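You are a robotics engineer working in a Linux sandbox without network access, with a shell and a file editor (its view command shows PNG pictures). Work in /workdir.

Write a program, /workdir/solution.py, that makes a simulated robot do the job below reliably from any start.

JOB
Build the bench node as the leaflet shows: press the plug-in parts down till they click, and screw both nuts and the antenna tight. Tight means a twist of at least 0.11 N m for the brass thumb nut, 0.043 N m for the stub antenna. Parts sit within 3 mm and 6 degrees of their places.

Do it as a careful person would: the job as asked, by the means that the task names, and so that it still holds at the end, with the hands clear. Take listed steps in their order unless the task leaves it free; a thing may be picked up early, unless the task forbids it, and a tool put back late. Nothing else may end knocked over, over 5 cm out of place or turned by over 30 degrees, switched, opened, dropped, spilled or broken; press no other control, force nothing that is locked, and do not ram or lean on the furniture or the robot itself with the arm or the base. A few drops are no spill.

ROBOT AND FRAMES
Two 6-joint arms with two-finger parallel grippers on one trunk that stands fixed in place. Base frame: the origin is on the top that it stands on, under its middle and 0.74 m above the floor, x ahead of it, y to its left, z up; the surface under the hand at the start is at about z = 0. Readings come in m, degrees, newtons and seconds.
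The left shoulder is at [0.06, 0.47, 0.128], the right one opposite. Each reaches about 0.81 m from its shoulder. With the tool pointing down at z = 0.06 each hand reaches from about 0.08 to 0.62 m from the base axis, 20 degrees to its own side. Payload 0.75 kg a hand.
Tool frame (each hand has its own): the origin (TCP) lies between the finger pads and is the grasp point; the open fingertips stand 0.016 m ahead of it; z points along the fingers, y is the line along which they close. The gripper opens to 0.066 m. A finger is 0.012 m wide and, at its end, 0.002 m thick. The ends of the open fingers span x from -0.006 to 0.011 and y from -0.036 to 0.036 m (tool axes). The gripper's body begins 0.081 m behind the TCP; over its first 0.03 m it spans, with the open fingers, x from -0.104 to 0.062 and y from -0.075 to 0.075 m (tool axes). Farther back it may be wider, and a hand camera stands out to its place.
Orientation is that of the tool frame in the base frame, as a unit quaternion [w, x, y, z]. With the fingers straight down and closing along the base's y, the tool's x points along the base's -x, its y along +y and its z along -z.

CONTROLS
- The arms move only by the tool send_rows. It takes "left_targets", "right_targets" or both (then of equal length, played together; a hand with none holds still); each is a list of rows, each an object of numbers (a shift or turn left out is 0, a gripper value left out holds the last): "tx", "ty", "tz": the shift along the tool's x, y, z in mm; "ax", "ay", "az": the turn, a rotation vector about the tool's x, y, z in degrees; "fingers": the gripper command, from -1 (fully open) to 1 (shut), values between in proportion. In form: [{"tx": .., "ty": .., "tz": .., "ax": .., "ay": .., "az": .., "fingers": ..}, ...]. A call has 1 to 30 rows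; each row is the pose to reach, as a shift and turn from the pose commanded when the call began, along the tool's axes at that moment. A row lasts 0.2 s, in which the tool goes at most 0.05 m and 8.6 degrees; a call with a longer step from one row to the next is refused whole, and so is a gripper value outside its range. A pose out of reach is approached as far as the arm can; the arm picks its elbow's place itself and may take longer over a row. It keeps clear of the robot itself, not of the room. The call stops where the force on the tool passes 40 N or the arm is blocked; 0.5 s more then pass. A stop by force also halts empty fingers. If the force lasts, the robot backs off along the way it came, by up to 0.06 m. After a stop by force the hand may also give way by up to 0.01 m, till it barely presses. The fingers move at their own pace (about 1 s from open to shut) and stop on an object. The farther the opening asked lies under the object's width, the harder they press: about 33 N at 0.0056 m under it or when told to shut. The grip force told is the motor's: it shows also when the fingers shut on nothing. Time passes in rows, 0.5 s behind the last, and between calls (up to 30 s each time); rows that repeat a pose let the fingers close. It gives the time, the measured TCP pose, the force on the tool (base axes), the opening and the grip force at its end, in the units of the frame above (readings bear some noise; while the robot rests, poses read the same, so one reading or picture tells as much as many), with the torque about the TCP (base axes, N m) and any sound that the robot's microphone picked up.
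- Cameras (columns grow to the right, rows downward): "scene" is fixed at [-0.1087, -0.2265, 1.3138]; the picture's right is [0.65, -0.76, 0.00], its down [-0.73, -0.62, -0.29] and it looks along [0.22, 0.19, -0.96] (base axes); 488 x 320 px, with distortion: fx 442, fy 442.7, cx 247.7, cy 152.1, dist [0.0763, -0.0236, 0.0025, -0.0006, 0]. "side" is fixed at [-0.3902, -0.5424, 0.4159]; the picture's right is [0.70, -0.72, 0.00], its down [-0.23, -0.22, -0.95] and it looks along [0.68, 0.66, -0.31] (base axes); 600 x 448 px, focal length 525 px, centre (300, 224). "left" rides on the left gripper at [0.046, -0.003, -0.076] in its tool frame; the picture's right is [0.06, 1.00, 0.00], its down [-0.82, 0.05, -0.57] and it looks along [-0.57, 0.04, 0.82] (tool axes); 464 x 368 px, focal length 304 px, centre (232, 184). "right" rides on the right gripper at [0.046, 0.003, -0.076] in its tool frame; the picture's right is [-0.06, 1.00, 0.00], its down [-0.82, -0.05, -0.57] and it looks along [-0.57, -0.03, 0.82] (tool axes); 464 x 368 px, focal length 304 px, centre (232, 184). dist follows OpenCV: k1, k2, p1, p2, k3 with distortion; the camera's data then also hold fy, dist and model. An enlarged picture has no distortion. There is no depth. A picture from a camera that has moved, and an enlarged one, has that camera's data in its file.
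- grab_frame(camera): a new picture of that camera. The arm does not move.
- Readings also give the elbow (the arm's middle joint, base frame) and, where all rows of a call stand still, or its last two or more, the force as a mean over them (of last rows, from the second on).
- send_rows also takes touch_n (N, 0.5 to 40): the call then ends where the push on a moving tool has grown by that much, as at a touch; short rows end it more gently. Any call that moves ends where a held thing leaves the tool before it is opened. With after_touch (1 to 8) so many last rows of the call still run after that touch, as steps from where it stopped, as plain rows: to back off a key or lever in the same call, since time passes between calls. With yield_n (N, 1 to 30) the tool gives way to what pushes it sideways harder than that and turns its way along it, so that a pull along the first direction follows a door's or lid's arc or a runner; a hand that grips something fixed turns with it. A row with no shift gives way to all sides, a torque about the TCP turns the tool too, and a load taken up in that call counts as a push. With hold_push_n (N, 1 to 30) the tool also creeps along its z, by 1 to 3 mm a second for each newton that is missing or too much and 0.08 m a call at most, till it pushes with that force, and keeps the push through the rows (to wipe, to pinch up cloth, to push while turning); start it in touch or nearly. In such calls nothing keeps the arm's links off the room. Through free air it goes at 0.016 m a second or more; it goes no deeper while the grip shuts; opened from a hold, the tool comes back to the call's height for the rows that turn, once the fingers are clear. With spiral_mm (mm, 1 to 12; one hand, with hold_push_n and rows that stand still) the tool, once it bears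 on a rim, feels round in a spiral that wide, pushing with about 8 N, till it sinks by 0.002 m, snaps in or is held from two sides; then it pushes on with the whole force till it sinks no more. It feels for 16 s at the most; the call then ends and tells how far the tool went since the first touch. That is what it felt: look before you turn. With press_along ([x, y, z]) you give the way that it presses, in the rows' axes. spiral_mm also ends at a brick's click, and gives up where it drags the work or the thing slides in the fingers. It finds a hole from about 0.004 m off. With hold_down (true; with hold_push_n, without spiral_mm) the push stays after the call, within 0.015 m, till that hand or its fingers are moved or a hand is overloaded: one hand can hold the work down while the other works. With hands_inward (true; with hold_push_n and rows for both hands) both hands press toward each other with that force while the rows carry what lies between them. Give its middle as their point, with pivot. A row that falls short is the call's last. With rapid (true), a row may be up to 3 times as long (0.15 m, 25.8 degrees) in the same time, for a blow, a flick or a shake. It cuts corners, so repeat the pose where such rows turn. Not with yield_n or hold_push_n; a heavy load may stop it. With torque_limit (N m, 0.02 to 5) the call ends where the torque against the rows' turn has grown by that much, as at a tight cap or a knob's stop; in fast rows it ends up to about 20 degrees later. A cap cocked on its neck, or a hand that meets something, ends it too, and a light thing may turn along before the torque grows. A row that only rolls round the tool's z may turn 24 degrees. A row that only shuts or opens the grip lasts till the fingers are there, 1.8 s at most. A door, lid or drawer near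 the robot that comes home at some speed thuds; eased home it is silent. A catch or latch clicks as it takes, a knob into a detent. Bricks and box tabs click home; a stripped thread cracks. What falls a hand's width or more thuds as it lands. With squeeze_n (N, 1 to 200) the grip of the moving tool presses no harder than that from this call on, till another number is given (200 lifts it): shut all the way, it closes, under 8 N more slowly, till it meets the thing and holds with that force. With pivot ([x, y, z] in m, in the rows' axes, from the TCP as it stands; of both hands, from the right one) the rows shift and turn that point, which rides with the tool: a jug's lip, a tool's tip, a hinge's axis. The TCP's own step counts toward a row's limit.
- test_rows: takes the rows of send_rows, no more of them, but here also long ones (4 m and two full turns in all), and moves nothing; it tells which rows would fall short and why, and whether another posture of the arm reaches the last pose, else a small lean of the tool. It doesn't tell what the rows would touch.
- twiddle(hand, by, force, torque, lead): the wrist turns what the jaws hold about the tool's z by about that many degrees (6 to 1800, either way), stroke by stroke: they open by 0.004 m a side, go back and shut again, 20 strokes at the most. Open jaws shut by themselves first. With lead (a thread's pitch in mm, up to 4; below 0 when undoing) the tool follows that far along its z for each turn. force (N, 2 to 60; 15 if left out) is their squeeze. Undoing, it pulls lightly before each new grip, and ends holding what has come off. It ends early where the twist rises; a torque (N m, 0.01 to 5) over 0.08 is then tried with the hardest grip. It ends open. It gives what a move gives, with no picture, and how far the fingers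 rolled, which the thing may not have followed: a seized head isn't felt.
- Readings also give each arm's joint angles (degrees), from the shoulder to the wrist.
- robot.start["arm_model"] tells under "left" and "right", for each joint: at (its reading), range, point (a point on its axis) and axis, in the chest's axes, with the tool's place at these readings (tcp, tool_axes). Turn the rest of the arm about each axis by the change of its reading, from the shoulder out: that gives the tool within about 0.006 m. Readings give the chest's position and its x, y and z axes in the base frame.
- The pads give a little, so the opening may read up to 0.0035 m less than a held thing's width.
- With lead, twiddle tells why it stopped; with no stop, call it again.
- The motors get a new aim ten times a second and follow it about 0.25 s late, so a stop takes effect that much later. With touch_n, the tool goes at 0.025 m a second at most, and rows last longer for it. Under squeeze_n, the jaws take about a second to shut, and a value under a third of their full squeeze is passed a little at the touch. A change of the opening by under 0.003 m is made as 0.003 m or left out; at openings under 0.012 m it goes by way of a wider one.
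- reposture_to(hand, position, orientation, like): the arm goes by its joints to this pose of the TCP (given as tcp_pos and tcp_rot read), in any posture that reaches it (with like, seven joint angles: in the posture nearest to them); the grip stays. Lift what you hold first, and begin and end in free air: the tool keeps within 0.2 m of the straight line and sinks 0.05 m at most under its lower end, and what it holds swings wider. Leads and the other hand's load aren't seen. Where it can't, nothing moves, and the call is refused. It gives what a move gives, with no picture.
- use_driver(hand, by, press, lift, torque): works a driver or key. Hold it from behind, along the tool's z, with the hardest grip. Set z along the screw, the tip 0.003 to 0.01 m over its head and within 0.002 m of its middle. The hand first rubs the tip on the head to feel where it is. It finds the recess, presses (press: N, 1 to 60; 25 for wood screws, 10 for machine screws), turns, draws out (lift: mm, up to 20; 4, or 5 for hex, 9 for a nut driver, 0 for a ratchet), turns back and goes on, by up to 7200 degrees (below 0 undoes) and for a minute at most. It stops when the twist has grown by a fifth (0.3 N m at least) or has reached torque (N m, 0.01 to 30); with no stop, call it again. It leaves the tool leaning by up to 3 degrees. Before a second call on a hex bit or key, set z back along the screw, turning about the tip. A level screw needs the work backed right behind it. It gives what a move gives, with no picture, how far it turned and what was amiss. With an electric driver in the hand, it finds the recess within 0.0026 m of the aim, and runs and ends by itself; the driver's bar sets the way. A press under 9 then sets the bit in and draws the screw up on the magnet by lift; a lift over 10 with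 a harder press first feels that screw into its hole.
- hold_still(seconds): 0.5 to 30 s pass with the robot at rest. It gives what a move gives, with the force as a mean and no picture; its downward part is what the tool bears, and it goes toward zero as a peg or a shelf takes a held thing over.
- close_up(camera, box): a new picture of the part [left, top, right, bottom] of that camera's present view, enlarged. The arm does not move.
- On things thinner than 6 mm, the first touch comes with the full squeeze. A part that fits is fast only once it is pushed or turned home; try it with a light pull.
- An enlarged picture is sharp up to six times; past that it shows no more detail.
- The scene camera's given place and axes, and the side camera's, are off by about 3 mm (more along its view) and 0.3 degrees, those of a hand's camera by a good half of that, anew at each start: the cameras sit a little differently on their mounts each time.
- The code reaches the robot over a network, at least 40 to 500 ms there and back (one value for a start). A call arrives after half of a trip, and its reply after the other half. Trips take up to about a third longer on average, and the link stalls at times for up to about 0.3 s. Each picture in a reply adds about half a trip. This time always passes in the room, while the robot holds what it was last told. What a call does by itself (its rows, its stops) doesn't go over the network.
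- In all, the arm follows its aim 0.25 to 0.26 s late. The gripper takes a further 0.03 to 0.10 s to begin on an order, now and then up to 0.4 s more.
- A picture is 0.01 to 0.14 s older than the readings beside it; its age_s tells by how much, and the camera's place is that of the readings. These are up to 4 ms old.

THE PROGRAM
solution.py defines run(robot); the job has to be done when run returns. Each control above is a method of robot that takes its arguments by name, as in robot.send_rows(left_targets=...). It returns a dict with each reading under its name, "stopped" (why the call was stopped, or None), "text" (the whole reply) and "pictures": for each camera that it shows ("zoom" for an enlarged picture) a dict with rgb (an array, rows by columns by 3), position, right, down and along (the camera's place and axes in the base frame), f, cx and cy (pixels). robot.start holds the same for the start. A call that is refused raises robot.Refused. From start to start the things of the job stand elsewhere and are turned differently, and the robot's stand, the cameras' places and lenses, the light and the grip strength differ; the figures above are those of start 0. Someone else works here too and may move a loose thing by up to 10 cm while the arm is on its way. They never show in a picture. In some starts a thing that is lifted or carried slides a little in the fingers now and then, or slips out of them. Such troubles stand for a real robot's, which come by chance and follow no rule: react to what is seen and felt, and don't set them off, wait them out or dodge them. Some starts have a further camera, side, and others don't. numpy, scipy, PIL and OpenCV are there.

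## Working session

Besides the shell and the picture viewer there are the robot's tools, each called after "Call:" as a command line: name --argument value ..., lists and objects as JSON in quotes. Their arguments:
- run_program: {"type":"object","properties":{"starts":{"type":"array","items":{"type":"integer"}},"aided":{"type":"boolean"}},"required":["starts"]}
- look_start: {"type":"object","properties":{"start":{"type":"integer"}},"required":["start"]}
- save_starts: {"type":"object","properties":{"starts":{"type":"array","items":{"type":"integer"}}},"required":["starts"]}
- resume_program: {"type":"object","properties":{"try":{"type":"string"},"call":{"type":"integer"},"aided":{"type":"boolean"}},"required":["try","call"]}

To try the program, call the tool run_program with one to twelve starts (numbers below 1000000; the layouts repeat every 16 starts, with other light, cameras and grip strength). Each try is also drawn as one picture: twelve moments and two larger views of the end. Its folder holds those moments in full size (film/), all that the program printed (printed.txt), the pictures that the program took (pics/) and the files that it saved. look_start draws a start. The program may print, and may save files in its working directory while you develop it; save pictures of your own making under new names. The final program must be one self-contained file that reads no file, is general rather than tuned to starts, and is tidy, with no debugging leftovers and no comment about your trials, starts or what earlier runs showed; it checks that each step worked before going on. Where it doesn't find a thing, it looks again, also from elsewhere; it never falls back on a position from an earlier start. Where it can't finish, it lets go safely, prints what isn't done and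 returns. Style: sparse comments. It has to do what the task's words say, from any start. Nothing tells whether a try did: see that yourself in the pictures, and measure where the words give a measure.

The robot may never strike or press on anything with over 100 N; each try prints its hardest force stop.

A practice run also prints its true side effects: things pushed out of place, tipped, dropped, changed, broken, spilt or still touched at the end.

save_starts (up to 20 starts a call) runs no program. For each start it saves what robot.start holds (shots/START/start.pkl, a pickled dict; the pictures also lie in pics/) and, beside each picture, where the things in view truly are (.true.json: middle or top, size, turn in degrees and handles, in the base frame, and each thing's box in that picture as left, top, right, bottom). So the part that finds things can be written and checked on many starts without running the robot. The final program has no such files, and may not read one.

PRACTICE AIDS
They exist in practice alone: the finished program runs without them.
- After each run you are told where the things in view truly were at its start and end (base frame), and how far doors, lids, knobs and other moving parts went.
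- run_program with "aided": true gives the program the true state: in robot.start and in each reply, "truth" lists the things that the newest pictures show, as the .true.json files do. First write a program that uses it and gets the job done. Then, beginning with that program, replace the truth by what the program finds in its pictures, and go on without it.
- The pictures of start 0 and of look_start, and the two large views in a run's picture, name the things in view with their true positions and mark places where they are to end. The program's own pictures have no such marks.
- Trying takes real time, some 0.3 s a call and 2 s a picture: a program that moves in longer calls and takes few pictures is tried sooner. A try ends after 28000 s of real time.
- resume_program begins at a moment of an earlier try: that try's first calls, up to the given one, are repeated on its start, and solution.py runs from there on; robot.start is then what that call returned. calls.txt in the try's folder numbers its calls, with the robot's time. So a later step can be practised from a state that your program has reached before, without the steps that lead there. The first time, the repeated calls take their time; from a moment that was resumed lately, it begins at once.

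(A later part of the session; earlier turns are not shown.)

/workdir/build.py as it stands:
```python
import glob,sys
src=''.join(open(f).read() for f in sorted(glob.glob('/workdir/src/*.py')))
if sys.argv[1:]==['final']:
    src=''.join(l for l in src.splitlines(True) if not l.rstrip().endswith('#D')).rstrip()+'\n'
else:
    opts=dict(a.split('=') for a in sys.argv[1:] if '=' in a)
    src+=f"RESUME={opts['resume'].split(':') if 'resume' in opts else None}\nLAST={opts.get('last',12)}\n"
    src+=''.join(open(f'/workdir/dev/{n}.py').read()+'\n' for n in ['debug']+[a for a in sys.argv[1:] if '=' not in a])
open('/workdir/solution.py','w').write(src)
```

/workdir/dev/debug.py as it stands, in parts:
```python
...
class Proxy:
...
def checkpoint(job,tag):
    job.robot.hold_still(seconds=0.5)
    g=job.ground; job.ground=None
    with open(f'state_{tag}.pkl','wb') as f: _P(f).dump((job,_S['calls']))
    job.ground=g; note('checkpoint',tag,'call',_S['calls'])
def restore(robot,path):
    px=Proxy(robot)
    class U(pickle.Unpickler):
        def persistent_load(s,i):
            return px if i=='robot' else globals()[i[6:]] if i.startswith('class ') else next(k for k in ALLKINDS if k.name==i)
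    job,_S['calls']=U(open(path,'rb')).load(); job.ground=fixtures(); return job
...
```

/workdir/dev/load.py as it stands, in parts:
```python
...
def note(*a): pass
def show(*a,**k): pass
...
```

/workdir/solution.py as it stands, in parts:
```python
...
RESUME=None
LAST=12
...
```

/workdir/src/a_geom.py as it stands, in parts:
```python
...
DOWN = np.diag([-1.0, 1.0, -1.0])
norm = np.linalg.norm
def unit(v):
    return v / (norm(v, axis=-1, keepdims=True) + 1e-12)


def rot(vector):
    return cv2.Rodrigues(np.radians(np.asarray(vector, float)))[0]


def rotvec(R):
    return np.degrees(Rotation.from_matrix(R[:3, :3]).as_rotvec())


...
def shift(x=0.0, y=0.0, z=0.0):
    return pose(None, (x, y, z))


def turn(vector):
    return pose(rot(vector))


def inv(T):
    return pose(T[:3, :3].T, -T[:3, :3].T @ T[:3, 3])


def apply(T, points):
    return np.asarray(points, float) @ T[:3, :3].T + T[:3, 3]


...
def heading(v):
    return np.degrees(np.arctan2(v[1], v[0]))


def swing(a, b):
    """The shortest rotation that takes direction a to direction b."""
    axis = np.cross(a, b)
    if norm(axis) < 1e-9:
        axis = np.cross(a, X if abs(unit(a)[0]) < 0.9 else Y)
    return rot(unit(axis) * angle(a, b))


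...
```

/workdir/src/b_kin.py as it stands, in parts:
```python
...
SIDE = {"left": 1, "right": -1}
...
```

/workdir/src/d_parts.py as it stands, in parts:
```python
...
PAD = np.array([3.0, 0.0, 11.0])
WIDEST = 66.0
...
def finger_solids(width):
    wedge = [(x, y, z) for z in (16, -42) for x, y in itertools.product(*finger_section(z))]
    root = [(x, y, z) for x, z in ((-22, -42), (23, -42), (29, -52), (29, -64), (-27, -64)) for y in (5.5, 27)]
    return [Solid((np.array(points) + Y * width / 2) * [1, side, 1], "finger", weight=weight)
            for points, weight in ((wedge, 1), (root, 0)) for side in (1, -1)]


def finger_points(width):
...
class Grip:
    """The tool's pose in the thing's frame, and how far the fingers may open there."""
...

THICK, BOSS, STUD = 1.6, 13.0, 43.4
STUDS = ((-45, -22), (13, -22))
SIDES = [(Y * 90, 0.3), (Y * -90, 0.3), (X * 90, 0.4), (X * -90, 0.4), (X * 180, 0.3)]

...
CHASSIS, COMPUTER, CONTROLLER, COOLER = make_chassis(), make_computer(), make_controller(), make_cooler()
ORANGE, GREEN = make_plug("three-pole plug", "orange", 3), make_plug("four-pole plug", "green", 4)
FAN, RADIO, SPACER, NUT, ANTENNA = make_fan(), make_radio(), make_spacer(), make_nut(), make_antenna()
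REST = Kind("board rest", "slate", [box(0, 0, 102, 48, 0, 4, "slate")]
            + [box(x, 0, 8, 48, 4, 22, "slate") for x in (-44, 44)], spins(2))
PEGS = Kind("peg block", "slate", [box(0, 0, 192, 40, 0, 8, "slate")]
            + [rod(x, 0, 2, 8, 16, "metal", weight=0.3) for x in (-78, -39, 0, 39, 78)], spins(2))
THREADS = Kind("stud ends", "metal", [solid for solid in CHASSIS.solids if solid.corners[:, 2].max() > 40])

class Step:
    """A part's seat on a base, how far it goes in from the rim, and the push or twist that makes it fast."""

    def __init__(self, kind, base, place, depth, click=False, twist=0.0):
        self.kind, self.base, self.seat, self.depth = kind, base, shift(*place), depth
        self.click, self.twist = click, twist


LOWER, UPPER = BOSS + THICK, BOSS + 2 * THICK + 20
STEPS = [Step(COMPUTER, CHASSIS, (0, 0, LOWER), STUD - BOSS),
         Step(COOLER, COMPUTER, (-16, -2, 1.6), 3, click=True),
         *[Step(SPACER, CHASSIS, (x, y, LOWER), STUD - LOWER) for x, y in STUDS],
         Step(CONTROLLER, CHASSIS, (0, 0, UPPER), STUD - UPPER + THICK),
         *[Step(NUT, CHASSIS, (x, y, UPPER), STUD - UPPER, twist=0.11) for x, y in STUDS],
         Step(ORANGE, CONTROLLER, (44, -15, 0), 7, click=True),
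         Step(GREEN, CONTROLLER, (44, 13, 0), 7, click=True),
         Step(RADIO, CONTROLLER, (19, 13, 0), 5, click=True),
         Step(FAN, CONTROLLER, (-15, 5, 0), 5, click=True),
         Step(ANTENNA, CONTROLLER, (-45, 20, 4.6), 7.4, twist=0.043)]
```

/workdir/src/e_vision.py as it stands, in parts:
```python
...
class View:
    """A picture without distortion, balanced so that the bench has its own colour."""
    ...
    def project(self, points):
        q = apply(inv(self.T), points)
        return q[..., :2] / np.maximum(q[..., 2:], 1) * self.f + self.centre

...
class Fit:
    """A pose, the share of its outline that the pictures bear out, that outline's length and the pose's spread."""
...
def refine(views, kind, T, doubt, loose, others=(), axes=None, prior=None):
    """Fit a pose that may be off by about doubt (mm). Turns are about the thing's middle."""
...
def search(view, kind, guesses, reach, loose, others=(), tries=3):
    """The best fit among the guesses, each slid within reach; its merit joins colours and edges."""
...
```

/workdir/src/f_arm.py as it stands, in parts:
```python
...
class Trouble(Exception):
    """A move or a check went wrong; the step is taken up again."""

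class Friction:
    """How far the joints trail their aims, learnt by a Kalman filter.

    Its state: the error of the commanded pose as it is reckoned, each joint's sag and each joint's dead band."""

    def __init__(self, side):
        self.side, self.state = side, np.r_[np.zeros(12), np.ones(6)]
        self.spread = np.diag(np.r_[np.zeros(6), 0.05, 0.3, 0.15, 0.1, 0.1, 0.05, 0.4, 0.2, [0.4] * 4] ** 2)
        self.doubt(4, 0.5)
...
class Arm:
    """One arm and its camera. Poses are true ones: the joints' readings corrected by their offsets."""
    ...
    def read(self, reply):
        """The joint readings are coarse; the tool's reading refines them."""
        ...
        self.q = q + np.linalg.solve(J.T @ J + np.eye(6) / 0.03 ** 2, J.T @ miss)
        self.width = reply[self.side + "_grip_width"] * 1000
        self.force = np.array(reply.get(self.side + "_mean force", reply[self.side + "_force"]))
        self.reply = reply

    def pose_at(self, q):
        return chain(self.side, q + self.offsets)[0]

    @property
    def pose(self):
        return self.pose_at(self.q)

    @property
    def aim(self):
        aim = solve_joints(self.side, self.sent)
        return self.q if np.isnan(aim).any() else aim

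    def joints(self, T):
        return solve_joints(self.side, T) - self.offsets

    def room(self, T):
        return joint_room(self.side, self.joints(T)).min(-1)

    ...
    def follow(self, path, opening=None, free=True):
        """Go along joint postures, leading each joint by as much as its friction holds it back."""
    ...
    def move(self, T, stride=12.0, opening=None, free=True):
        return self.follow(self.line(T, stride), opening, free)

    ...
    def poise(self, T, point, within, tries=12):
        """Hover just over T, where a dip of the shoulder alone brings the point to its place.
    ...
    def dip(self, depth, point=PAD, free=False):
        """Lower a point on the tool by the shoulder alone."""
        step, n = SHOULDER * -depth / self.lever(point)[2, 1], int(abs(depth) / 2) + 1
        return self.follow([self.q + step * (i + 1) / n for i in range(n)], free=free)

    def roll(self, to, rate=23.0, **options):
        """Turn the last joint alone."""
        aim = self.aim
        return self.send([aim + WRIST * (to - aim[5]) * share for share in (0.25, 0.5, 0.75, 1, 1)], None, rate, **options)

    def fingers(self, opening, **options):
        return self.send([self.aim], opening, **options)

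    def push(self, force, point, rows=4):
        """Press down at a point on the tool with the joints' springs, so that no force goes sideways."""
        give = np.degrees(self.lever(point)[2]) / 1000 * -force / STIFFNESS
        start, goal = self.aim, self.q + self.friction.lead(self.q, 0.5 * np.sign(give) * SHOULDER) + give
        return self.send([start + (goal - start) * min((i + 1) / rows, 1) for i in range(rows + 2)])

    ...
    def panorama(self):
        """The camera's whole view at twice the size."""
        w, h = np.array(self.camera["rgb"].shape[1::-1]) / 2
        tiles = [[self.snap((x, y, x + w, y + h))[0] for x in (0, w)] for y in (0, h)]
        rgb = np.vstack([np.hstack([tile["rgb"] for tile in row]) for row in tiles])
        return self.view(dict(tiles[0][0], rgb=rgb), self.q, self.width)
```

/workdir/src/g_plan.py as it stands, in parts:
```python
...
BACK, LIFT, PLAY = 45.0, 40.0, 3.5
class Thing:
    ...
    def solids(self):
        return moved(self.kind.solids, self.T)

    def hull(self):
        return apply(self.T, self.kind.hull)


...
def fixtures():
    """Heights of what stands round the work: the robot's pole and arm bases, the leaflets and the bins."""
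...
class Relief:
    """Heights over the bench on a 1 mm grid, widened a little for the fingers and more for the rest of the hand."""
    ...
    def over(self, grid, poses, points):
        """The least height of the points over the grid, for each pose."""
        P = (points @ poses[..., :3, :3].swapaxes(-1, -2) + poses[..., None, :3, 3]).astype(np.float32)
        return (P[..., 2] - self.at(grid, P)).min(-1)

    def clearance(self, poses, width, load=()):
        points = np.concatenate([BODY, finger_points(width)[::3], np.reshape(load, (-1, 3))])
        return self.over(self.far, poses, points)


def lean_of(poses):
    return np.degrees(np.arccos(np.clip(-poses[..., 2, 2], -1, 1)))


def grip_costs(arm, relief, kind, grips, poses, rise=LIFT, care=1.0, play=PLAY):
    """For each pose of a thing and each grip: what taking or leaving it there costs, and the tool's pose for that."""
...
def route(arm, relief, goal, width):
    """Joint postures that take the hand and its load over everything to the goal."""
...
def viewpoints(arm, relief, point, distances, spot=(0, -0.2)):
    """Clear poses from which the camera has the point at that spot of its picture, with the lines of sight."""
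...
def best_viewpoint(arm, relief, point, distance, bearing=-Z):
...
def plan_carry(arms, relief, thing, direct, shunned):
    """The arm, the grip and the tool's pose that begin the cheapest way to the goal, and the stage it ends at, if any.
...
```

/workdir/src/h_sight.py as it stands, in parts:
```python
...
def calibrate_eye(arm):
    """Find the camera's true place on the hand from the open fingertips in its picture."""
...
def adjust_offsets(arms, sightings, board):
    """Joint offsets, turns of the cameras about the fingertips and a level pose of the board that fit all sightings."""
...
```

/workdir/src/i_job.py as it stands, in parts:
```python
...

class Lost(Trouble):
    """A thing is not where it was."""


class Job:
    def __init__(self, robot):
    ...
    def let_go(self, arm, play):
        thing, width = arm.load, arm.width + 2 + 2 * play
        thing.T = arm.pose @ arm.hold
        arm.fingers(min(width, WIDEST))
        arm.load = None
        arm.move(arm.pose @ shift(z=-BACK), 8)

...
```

```bash
cd /workdir && rm src/i_job.py && cat > src/i_bench.py <<'EOF'
# ---------------------------------------------------------------- the bench

ON_BENCH = (6, 6, 1.5, 0.7, 0.7, 8)
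CELLS = np.array([(x, y, 0.0) for x in range(30, 481, 25) for y in range(-470, 341, 25)])


def outlooks(arm, relief):
    """Poses high over the bench, and which of its cells each of them shows well."""
    view = View(arm.camera, arm.eye, arm.bench, finger_solids(WIDEST))
    free = cv2.erode(view.free(), np.ones((35, 35)), borderValue=0) > 0
    found = [viewpoints(arm, relief, np.array([x, y * SIDE[arm.side], 0.0]), np.array([360.0]))
             for x in (140, 260, 380) for y in (-60, 80, 220, 360)]
    poses = np.concatenate([poses[unit(sights)[:, 2] < -0.9] for poses, sights in found]).astype(np.float32)
    at = np.clip(view.project((CELLS - poses[:, None, :3, 3]) @ poses[:, :3, :3]), 0, view.size - 1).astype(int)
    rays = CELLS - (poses @ arm.eye)[:, None, :3, 3]
    return poses.astype(float), free[at[..., 1], at[..., 0]] & (norm(rays, axis=2) < np.minimum(-1.27 * rays[..., 2], 470))


class Bench:
    """What is known of the things, and the moving and looking that keeps it true."""

    def __init__(self, robot):
        self.arms = [Arm(robot, "right"), Arm(robot, "left")]
        self.ground, self.working = np.maximum(fixtures(), 60), None
        self.things = [Thing(kind) for kind in [CHASSIS, REST, REST, PEGS] + [step.kind for step in STEPS]]
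        self.the(CHASSIS).seated = True

    def the(self, kind):
        return next(thing for thing in self.things if thing.kind is kind)

    @property
    def top(self):
        return next(thing for thing in map(self.the, LEVELS) if thing.seated)

    def standing(self, *but):
        held = [arm.load for arm in self.arms]
        return [thing for thing in self.things if thing.T is not None and thing not in but and thing not in held]

    def relief(self, *but):
        return Relief(self.ground, self.standing(*but))

    def round_about(self, thing):
        """Solids that may hide parts of the thing."""
        near = [t for t in self.standing(thing) if norm(t.middle - thing.middle) < t.kind.radius + thing.kind.radius + 15]
        return sum([t.solids() for t in near], [])

    def place(self, thing, T):
        """Set a thing's pose; the node moves as one."""
        D = T @ inv(thing.T)
        for other in [t for t in self.things if t.seated] if thing.seated else [thing]:
            other.T = D @ other.T

    def park(self, arm):
        home = pose(rot(Z * -20 * SIDE[arm.side]) @ DOWN, (300, 440 * SIDE[arm.side], 200))
        arm.follow(route(arm, self.relief(), home, WIDEST), None if arm.load else WIDEST)

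    def travel(self, arm, T):
        if self.working is not arm:
            self.park(self.arms[self.arms[0] is arm])
            self.working = arm
        arm.follow(route(arm, self.relief(), T, arm.width if arm.load else WIDEST), None if arm.load else WIDEST)

    def sweep(self, wanted):
        """Views from above, each of the most that is wanted and still unseen."""
        relief, wanted = self.relief(), wanted * (Relief.at(fixtures(), CELLS) == 0)
        choices = [(arm, *outlooks(arm, relief)) for arm in self.arms if not arm.load]
        for _ in range(10):
            gains = [shown @ wanted * ((1 if arm is self.working else 0.6) - np.abs(arm.joints(poses) - arm.q).max(1) / 1000)
                     for arm, poses, shown in choices]
            a = np.argmax([gain.max() for gain in gains])
            (arm, poses, shown), n = choices[a], gains[a].argmax()
            if shown[n] @ wanted < 1.5:
                return
            self.travel(arm, poses[n])
            note("sweep", arm.side, shown[n] @ wanted, wanted.sum())  #D
            wanted = wanted * ~shown[n]
            yield arm.panorama()

    def calibrate(self):
        """Learn the joints' offsets and the cameras' places from looks at the computer board."""
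        board, sightings, centre = self.the(COMPUTER), [], shift(*COMPUTER.middle)
        for arm in self.arms:
            own = []
            for n in range(10):
                poses, sights = viewpoints(arm, self.relief(), board.middle, np.array([230, 330, 440]))
                q = arm.joints(poses)
                novelty = np.min([norm((q - seen) * (1.5, 2, 1.5, 1, 1.3, 0.5), axis=1) for seen in own], 0) if own else 0
                self.travel(arm, poses[(novelty - 0.15 * np.abs(q - arm.q).max(1) - 80 * unit(sights)[:, 2]).argmax()])
                if n == 0:
                    calibrate_eye(arm)
                count = sum(s[0] is arm for s in sightings)
                view = arm.look(board.hull(), 45 if count < 2 else 14)
                found = search(view, COMPUTER, [board.T @ turn(Z * a) for a in ((-8, 0, 8) if count < 2 else (0,))],
                               50 if count < 2 else 15, (30, 30, 30, 8, 8, 8))
                found = refine([view], COMPUTER, found.T, 1.5, (30, 30, 30, 8, 8, 8))
                show(view, COMPUTER, found, "cal")  #D
                own.append(arm.q)
                if found.support > 0.55:
                    sightings.append((arm, arm.q, inv(view.T) @ found.T @ centre, found.spread))
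                    middle, misfits = adjust_offsets(self.arms, sightings, board.T @ centre)
                    board.T = middle @ inv(centre)
                    note("cal", arm.side, arm.offsets, board.T[:3, 3], misfits)  #D
                    if count == 5:
                        break

    def match(self, view, thing, doubt, loose=ON_BENCH, prior=None):
        """Correct a thing's pose from a view; tells whether the view shows it there."""
        others, T = self.round_about(thing), thing.T
        if doubt > 5:
            T, doubt = search(view, thing.kind, [T], doubt, loose, others).T, 1
        found = refine([view], thing.kind, T, doubt, loose, others, prior=thing.T if prior is None else prior)
        show(view, thing.kind, found, "check", others, thing.T)  #D
        if found.support > 0.55 and found.length > 15:
            self.place(thing, found.T)
        return found.support > 0.55

    def match_node(self, view, doubt):
        """The node is known by its top board, which stands level; the studs have some play in that."""
        top, chassis = self.top, self.the(CHASSIS)
        level = pose(rot(Z * heading(top.T[:3, 0])), (*top.T[:2, 3], LEVELS[top.kind]))
        if not self.match(view, top, doubt, (doubt, doubt, 0.8, 0.3, 0.3, doubt / 2), level):
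            return False
        if top is not chassis and doubt > 3:
            others = sum([thing.solids() for thing in self.standing(chassis) if thing.seated], [])
            found = refine([view], THREADS, chassis.T, 1, (0.4, 0.4, 0.05, 0.02, 0.02, 0.4), others)
            show(view, THREADS, found, "studs", others, chassis.T)  #D
            if found.support > 0.5:
                chassis.T = found.T
        return True

    def match_hold(self, view, arm, doubt):
        """Correct where the load sits in the fingers, which let it slide along the pads and turn between them."""
        kind, tool, best = arm.load.kind, arm.pose, Fit(None)
        view.blockers, blockers = view.blockers[:4], view.blockers
        slides = [shift(*(PAD + (x, 0, z))) @ turn(Y * a) @ shift(*-PAD) for a in (0, -9, 9) for z in (0, 4) for x in (0, -4, 4)]
        for slide in slides:
            found = refine([view], kind, tool @ slide @ arm.hold, doubt, (doubt, 0.3, doubt * 0.6, 0.7, 2 * doubt, 0.7), axes=tool)
            best, doubt = max(best, found, key=lambda f: f.support), 2.5
            if best.support > 0.7:
                break
        show(view, kind, best, "hold", (), tool @ arm.hold, tool)  #D
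        if best.support > 0.5:
            arm.hold = inv(tool) @ best.T
        arm.load.T = tool @ arm.hold
        view.blockers = blockers[:4] + arm.load.solids()
        return best.support > 0.5

    def check(self, arm, thing, doubt):
        return self.match(arm.look(thing.hull(), doubt + 3), thing, doubt)

    def check_hold(self, arm, doubt=1.5):
        return self.match_hold(arm.look(apply(arm.pose @ arm.hold, arm.load.kind.hull), 6), arm, doubt)

    def check_node(self, arm, doubt):
        """One picture for the node and for the load, if there is one."""
        points = np.r_[self.top.hull(), apply(arm.pose @ arm.hold, arm.load.kind.hull)] if arm.load else self.top.hull()
        view = arm.look(points, doubt + 3)
        if arm.load:
            self.match_hold(view, arm, 1)
        return self.match_node(view, doubt)


EOF
cat > src/j_fitting.py <<'EOF'
# ---------------------------------------------------------------- fitting a part

class Fitting:
    """A held part's way from over its seat to being fast in it."""

    def __init__(self, bench, arm, step, tool):
        self.bench, self.arm, self.step, self.thing = bench, arm, step, arm.load
        self.base, self.board = bench.the(step.base), step.kind in LEVELS
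        self.turned = inv(self.seat) @ tool @ arm.hold

    @property
    def seat(self):
        return self.base.T @ self.step.seat

    @property
    def foot(self):
        """Where the part first meets its seat, in the tool's frame."""
        return apply(self.arm.hold @ inv(self.turned), self.step.foot)

    @property
    def offset(self):
        return apply(inv(self.seat) @ self.arm.pose, self.foot) - self.step.foot

    def tool(self, height, aside=(0, 0)):
        return self.seat @ shift(*aside, height) @ self.turned @ inv(self.arm.hold)

    def approach(self):
        """Look at the seat past the part. A board hides the node, which was looked at before taking it."""
        arm, bench, depth = self.arm, self.bench, self.step.depth
        if not self.board:
            eye, load = pose(self.tool(0)[:3, :3]) @ arm.eye, apply(arm.hold, self.thing.kind.hull)
            ray = eye[:3, :3] @ unit(np.array([0, -0.36, 1]))
            ways = np.array([pose(self.tool(0)[:3, :3], apply(self.seat, Z * depth) - ray * distance - eye[:3, 3])
                             for distance in (135, 150, 125, 170, 190)] + [self.tool(depth + 25)])
            good = (arm.room(ways) > 0) & (bench.relief().clearance(ways, arm.width, load) > 4)
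            bench.travel(arm, ways[good.argmax() if good.any() else -1])
            if not bench.check_node(arm, 8):
                raise Lost(self.base)
        bench.travel(arm, self.tool(depth + 20))
        arm.move(self.tool(depth + 6), 6)

    def look(self):
        return self.bench.check_hold(self.arm, 1) if self.board else self.bench.check_node(self.arm, 1.5)

    def enter(self):
        """Touch down lightly, each time where the opening is likeliest, till the part sinks in."""
        arm, depth = self.arm, self.step.depth
        spots = np.stack(np.meshgrid(*[np.arange(-3, 3.1, 0.25)] * 2), -1)
        belief, enough = (1 + norm(spots, axis=2) ** 2) ** -2.5, min(2.0, 0.45 * depth)
        self.look()
        for _ in range(9):
            aside = spots.reshape(-1, 2)[cv2.GaussianBlur(belief, (0, 0), 2.5).argmax()]
            arm.poise(self.tool(depth, aside), self.foot, 0.4)
            note("hover", aside, self.offset - Z * depth, rotvec(arm.pose @ inv(self.tool(0))), arm.force)  #D
            for _ in range(3):
                arm.dip(min(self.offset[2] - depth + 3.3, 4.5), self.foot)
                note("dip", self.offset - Z * depth, arm.force)  #D
                if self.offset[2] < depth - enough - 0.6:
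                    break
            self.look()
            note("dipped", self.offset - Z * depth, arm.force)  #D
            if self.offset[2] < depth - enough:
                return
            belief *= np.where(norm(spots - self.offset[:2], axis=2) < 0.9, 0.2, 1)
            arm.dip(self.offset[2] - depth - 4.5, self.foot, free=True)
        raise Trouble("the " + self.thing.kind.name + " found no way into its seat")

    def lower(self):
        heights = np.linspace(self.offset[2], 2, int(self.offset[2] / 9) + 2)[1:] if self.offset[2] > 6 else ()
        for height in heights:
            self.arm.move(self.tool(height), 3, free=False)
            note("down", height, self.offset, self.arm.force)  #D
            if self.offset[2] > height + 3:
                break
        self.arm.dip(min(self.offset[2], 3) + 1.5, self.foot)
        note("lowered", self.offset, self.arm.force)  #D

    def press(self, point, forces):
        """Press harder and harder; tells whether it clicked."""
        clicked = False
        for force in forces:
            clicked = "snap" in self.arm.push(force, point)
            note("push", force, self.offset, self.arm.force)  #D
            if clicked:
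                break
        self.arm.push(0, point)
        return clicked

    def leave(self):
        self.arm.let_go(2)
        self.thing.T, self.thing.seated = self.seat @ self.turned, True
        self.arm.move(self.arm.pose @ shift(z=-BACK), 8)
        self.arm.fingers(WIDEST)
        view = self.arm.look(self.bench.top.hull(), 6)
        self.bench.match_node(view, 4)
        if not self.board: show(view, self.thing.kind, refine([view], self.thing.kind, self.seat @ self.turned, 2, (0.3, 0.3, 4, 1, 1, 2), self.bench.round_about(self.thing)), "after", self.bench.round_about(self.thing), self.seat @ self.turned)  #D

    def run(self):
        self.approach()
        self.enter()
        if self.step.twist:
            self.screw()
        else:
            self.lower()
            self.press(self.foot if not self.board else apply(self.arm.hold, (-15, 0, 0)), self.step.forces)
            self.bench.check_node(self.arm, 2)
            note("end", self.offset)  #D
        self.leave()


EOF
cat > src/k_job.py <<'EOF'
# ---------------------------------------------------------------- the job

class Job(Bench):
    def pick(self, arm, thing, grip, tool):
        G = inv(thing.T) @ tool
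        self.travel(arm, tool @ shift(z=-BACK))
        if not self.check(arm, thing, 12):
            raise Lost(thing)
        relief = self.relief(*[t for t in self.things if t is thing or (t.seated and thing.seated)])
        opening = next((w for w in np.minimum(grip.width + np.array([20, 13]), grip.widest)
                        if relief.over(relief.near, thing.T @ G, finger_points(w + 2)) > 0.5), grip.width + 2 * PLAY)
        arm.move(thing.T @ G @ shift(z=-16), opening=opening)
        self.check(arm, thing, 2)
        arm.move(shift(z=5.5) @ thing.T @ G, 6)
        arm.poise(thing.T @ G, PAD, 0.7, 7)
        for _ in range(3):
            if arm.miss(thing.T @ G)[2] < -0.7:
                arm.dip(-arm.miss(thing.T @ G)[2] - 0.2)
        note("pick miss", arm.miss(thing.T @ G), "force", arm.force)  #D
        arm.fingers(0)
        note("gripped", thing.kind.name, arm.width, grip.width, arm.reply[arm.side + "_gripper_force"], "force", arm.force, "moved", arm.miss(thing.T @ G))  #D
        if abs(arm.width + 1.5 - grip.width) > 4:
            raise Trouble("the fingers missed the " + thing.kind.name)
        hold, point = inv(arm.pose) @ thing.T, apply(G @ inv(grip.G), grip.point)
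        R = swing(hold[:3, :3] @ G[:3, 1], Y) @ hold[:3, :3]
        arm.load, arm.hold = thing, pose(R, apply(hold, point) * (1, 0, 1) - R @ point)
        arm.move(shift(z=LIFT) @ arm.pose, 8)
        self.check_hold(arm)

    def put(self, arm, poses, extra=0.0):
        """Put the load down in the best of the given poses."""
        thing = arm.load
        costs, tools = grip_costs(arm, self.relief(), thing.kind, [arm.grip], poses)
        costs = costs + np.reshape(extra, (-1, 1, 1))
        if not np.isfinite(costs.min()):
            raise Trouble("the " + thing.kind.name + " can't be put down there")
        goal = tools.reshape(-1, 4, 4)[costs.argmin()] @ arm.hold
        self.travel(arm, shift(z=LIFT) @ goal @ inv(arm.hold))
        self.check_hold(arm)
        tool = goal @ inv(arm.hold)
        arm.move(shift(z=6) @ tool, free=False)
        for _ in range(6):
            height = -arm.miss(tool)[2]
            arm.dip(min(max(height, 0) + 1.5, 5))
            note("put", arm.miss(tool), arm.force)  #D
            if height + arm.miss(tool)[2] < 0.5 * min(max(height, 0) + 1.5, 5):
                break
        arm.let_go(PLAY)
        thing.T = shift(*-arm.miss(tool)[:2]) @ goal
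        arm.move(arm.pose @ shift(z=-BACK), 8)
        arm.fingers(WIDEST)
        if not self.check(arm, thing, 8):
            raise Lost(thing)

    def seat_costs(self, arm, step, relief, grips):
        goal = self.the(step.base).T @ step.seat
        costs, tools = grip_costs(arm, relief, step.kind, grips, [goal], step.depth + 25, 4.0, 2.0)
        if step.twist:
            costs += np.nan_to_num(np.abs(arm.joints(tools)[..., 5] + 150) / 200)
            costs[lean_of(tools) > 4] = np.inf
        return costs[0], tools[0]

    def carry(self, step, shunned):
        """Take the part to its seat or to a stage on the way there; tells whether it is seated."""
        thing = next(thing for thing in self.things if thing.kind is step.kind and not thing.seated)
        relief = self.relief(thing)
        ends = [self.seat_costs(arm, step, relief, step.kind.grips) for arm in self.arms]
        arm, grip, tool, stage = plan_carry(self.arms, relief, thing, np.array([costs.min(1) for costs, _ in ends]), shunned)
        if stage is None and step.kind in LEVELS:
            costs, tools = (table[step.kind.grips.index(grip)] for table in ends[self.arms.index(arm)])
            for height, doubt in ((60, 10), (12, 4)):
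                self.travel(arm, shift(z=step.depth + height) @ tools[costs.argmin()])
                if not self.check_node(arm, doubt):
                    raise Lost(self.the(CHASSIS))
        self.pick(arm, thing, grip, tool)
        if stage is not None:
            self.put(arm, [stage])
            return False
        costs, tools = self.seat_costs(arm, step, self.relief(), [arm.grip])
        if not np.isfinite(costs.min()):
            raise Trouble("the " + thing.kind.name + " sits badly in the fingers")
        Fitting(self, arm, step, tools[0, costs.argmin()]).run()
        return True

    def do(self, step):
        for _ in range(6):
            try:
                if self.carry(step, []):
                    return True
            except Lost as lost:
                relocate(self, lost.args[0])


EOF
python3 - <<'EOF'
def sub(path, old, new, cnt=1):
    s=open(path).read(); assert old in s, (path, old[:60]); open(path,'w').write(s.replace(old,new,cnt))
f='src/f_arm.py'
sub(f,'''class Friction:''','''class Lost(Trouble):
    """A thing is not where it was."""


class Friction:''')
sub(f,'''    def push(self''','''    def let_go(self, play):
        self.load.T, self.load = self.pose @ self.hold, None
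        self.fingers(min(self.width + 2 + 2 * play, WIDEST))

    def push(self''')
sub(f,'''    def joints(self, T):''','''    @property
    def grip(self):
        return Grip(inv(self.hold), None, self.width + 1, WIDEST, 0.0)

    def joints(self, T):''')
f='src/d_parts.py'
s=open(f).read(); a=s.index('class Step:')
s=s[:a]+'''class Step:
    """A part's seat on a base, how far it goes in from the rim, and the pushes or the twist that make it fast."""

    def __init__(self, kind, base, place, depth, forces=CLICK, twist=0.0, foot=(0, 0, 0)):
        self.kind, self.base, self.seat, self.depth = kind, base, shift(*place), depth
        self.forces, self.twist, self.foot = forces, twist, np.array(foot, float)


LOWER, UPPER = BOSS + THICK, BOSS + 2 * THICK + 20
LEVELS = {CONTROLLER: UPPER, COMPUTER: LOWER, CHASSIS: 0.0}
STEPS = [Step(COMPUTER, CHASSIS, (0, 0, LOWER), STUD - BOSS, (7,), foot=(-16, -22, 0)),
         Step(COOLER, COMPUTER, (-16, -2, 1.6), 3),
         *[Step(SPACER, CHASSIS, (x, y, LOWER), STUD - LOWER, ()) for x, y in STUDS],
         Step(CONTROLLER, CHASSIS, (0, 0, UPPER), STUD - UPPER + THICK, (10, 20, 30), foot=(-16, -22, 0)),
         *[Step(NUT, CHASSIS, (x, y, UPPER), STUD - UPPER, twist=0.11) for x, y in STUDS],
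         Step(ORANGE, CONTROLLER, (44, -15, 0), 7),
         Step(GREEN, CONTROLLER, (44, 13, 0), 7),
         Step(RADIO, CONTROLLER, (19, 13, 0), 5),
         Step(FAN, CONTROLLER, (-15, 5, 0), 5),
         Step(ANTENNA, CONTROLLER, (-45, 20, 4.6), 7.4, twist=0.043)]


'''
s=s.replace('THICK, BOSS, STUD = 1.6, 13.0, 43.4\n','THICK, BOSS, STUD = 1.6, 13.0, 43.4\nCLICK = (8, 14, 20, 26, 32)\n')
open(f,'w').write(s)
EOF
cat > dev/aided.py <<'EOF'
NAMES={'node chassis':CHASSIS,'computer board':COMPUTER,'controller board':CONTROLLER,'nylon spacer':SPACER,'chip cooler':COOLER,'brass thumb nut':NUT,'four-pole plug':GREEN,'three-pole plug':ORANGE,'radio module':RADIO,'clip-in fan':FAN,'stub antenna':ANTENNA,'board rest':REST,'peg block':PEGS}
def true_pose(k,t):
    R=rot(Z*t['yaw'])@(rot(X*t['tilt']) if k is CONTROLLER else rot(Y*-90) if t['tilt']>45 else np.eye(3))
    T=pose(R,np.array(t['centre'])*1000+0.5*Z-R@k.middle)
    if k is COMPUTER: T[2,3]=23.6
    return T
def from_truth(job):
    for t in _S['truth'].values():
        k=NAMES.get(t['name']); th=next((x for x in job.things if x.kind is k and x.T is None),None)
        if th is not None: th.T=true_pose(k,t)
    note('missing',[x.kind.name for x in job.things if x.T is None])
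def first_look(job,th):
    arm=next((a for a in job.arms[::-1 if th.T[1,3]>0 else 1] if not a.load)); T,_=best_viewpoint(arm,job.relief(),th.middle,230); job.travel(arm,T); v=arm.look(th.hull(),10)
    c=shift(*th.middle); f=search(v,th.kind,[c@turn(Z*a)@inv(c)@th.T for a in range(0,360,10 if th.kind in(ORANGE,GREEN) else 90)],8,ON_BENCH,tries=6)
    show(v,th.kind,f,'first',(),th.T); job.place(th,f.T)
def relocate(job,th):
    for a in job.arms: job.park(a)
    _S['truth']={}; job.arms[0].robot.grab_frame(camera='scene')
    ts=[true_pose(th.kind,t) for t in _S['truth'].values() if NAMES.get(t['name']) is th.kind]
    job.place(th,min(ts,key=lambda T:min(100,norm(T[:3,3]-th.T[:3,3]))+T[2,3])); note('relocated',th.kind.name,th.T[:3,3]); first_look(job,th)
def keep_view(v,tag):
    with open(f'view_{tag}.pkl','wb') as f: pickle.dump(dict(rgb=v.rgb.astype(np.uint8),f=v.f,cx=v.centre[0]+.5,cy=v.centre[1]+.5,T=v.T,bench=v.bench,tool=v.tool,width=v.width),f)
def screw(self):
    arm,bench,step,thing=self.arm,self.bench,self.step,self.thing
    checkpoint(bench,f't{STEPS.index(step)}')
    def state(tag): note(tag,'j6',arm.q[5],'lag',arm.aim[5]-arm.q[5],'tq',arm.reply[arm.side+'_wrist_torque'],'off',self.offset,'F',arm.force,'w',arm.width)
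    def tighten():
        arm.push(10,self.foot)
        while arm.aim[5]<160:
            t=arm.roll(arm.aim[5]+(15 if abs(arm.aim[5]-arm.q[5])<.3 else 6)); state(' fine')
            if 'crack' in t or abs(arm.aim[5]-arm.q[5])>LIMIT: return True
    LIMIT=1.0 if STEPS.index(step)==5 else 3.0
    arm.push(3,self.foot); state('start'); height=7
    for n in range(16):
        if height<0.9:
            if tighten(): break
        else:
            arm.roll(0); state(' half'); arm.roll(170); state(' full')
        arm.push(0,self.foot)
        G=inv(arm.hold); w=arm.width; arm.let_go(3); state(' open')
        arm.roll(-170); state(' back')
        view=arm.look(np.r_[bench.top.hull(),thing.hull()],4); bench.match_node(view,1.5)
        f=refine([view],thing.kind,self.seat@shift(z=height-0.8),2,(0.5,0.5,2,1,1,.1),bench.round_about(thing)); show(view,thing.kind,f,'nut',bench.round_about(thing),self.seat)
        height=apply(inv(self.seat),f.T[:3,3])[2]; thing.T=f.T
        G=step.kind.grips[0].G*0+shift(z=GRIPZ[step.kind]+11)@pose(DOWN)
        goal=self.seat@shift(z=height)@G; goal[:3,:3]=swing(arm.pose[:3,2],goal[:3,2])@arm.pose[:3,:3]
        miss=arm.miss(goal,PAD*Z); note('stroke',n,'height',height,'miss',miss)
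        if f.support<.5: return
        if norm(miss[:2])>1.0 or abs(miss[2])>2:
            arm.poise(goal,PAD*Z,.6,6); arm.dip(max(-arm.miss(goal,PAD*Z)[2],0.5)); note(' re',arm.miss(goal,PAD*Z))
        elif miss[2]<-0.8: arm.dip(-miss[2])
        arm.fingers(0); arm.load=thing; arm.hold=inv(arm.pose)@self.seat@shift(z=height)@self.turned; state(' shut')
        arm.push(2,self.foot)
    arm.push(0,self.foot); state('done')
GRIPZ={NUT:11,ANTENNA:27}
Fitting.screw=screw
_v=Arm.view
def _view(s,p,q,w):
    v=_v(s,p,q,w); v.tool=s.pose_at(q); v.width=w; return v
Arm.view=_view
def run(robot):
    try:
        if RESUME: job=restore(robot,f'/workdir/runs/{RESUME[0]}/state_{RESUME[1]}.pkl'); first=int(RESUME[1])
        else:
            job=Job(Proxy(robot)); first=0
            for a in job.arms: job.park(a)
            job.arms[0].robot.grab_frame(camera='scene')
            for n,v in zip(range(2),job.sweep(np.exp(-(norm(CELLS-(260,0,0),axis=1)/250)**2))): keep_view(v,f'raw{n}')
            from_truth(job)
            job.calibrate()
            for n,v in enumerate(job.sweep(np.ones(len(CELLS)))): keep_view(v,f'cal{n}')
            from_truth2=[(t['name'],t['centre'],t['yaw'],t['tilt']) for t in _S['truth'].values()]; pickle.dump(from_truth2,open('truth.pkl','wb'))
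            job.ground=fixtures()
            if LAST:
                for th in job.things:
                    if th.kind in(ORANGE,GREEN,CONTROLLER,FAN,CHASSIS)[2*(LAST<8):] and th.T is not None: first_look(job,th)
        for n,step in list(enumerate(STEPS))[first:LAST]:
            checkpoint(job,n); note('=====',step.kind.name); job.do(step)
        checkpoint(job,LAST)
    except Exception: note(traceback.format_exc())
EOF
sed -i 's/job.robot.hold_still/job.arms[0].robot.hold_still/' dev/debug.py
python3 build.py aided last=7 && python3 - <<'EOF'
import time
exec(open('/workdir/dev/load.py').read())
job=state('/workdir/runs/016_start5/state_0.pkl')
arm=job.arms[0]; t=time.time(); rel=Relief(np.maximum(fixtures(),60),[])
ch=[outlooks(a,rel) for a in job.arms]; print(time.time()-t,[c[0].shape for c in ch])
w=(Relief.at(fixtures(),CELLS)==0)*1.0
for i in range(10):
    g=[c[1]@w for c in ch]; a=np.argmax([x.max() for x in g]); n=g[a].argmax(); print(a,g[a][n],w.sum(),(ch[a][0][n]@arm.eye)[:3,3]); w=w*~ch[a][1][n]
print(CELLS[w>0][:,:2].tolist())
EOF
```

```text
0.2607574462890625 [(897, 4, 4), (962, 4, 4)]
0 191.0 597.0 [378.88 -89.08 359.88]
1 159.0 406.0 [142.17 215.12 358.73]
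0 135.0 247.0 [ 215.92 -350.92  351.79]
1 46.0 112.0 [385.32  79.44 358.73]
0 38.0 66.0 [ 388.42 -216.43  359.88]
0 20.0 28.0 [210.7  -16.44 344.61]
1 5.0 8.0 [145.32  79.44 358.73]
0 3.0 3.0 [ 233.32 -231.98  347.49]
0 0.0 0.0 [137.51 -16.44 351.78]
0 0.0 0.0 [137.51 -16.44 351.78]
[]
```

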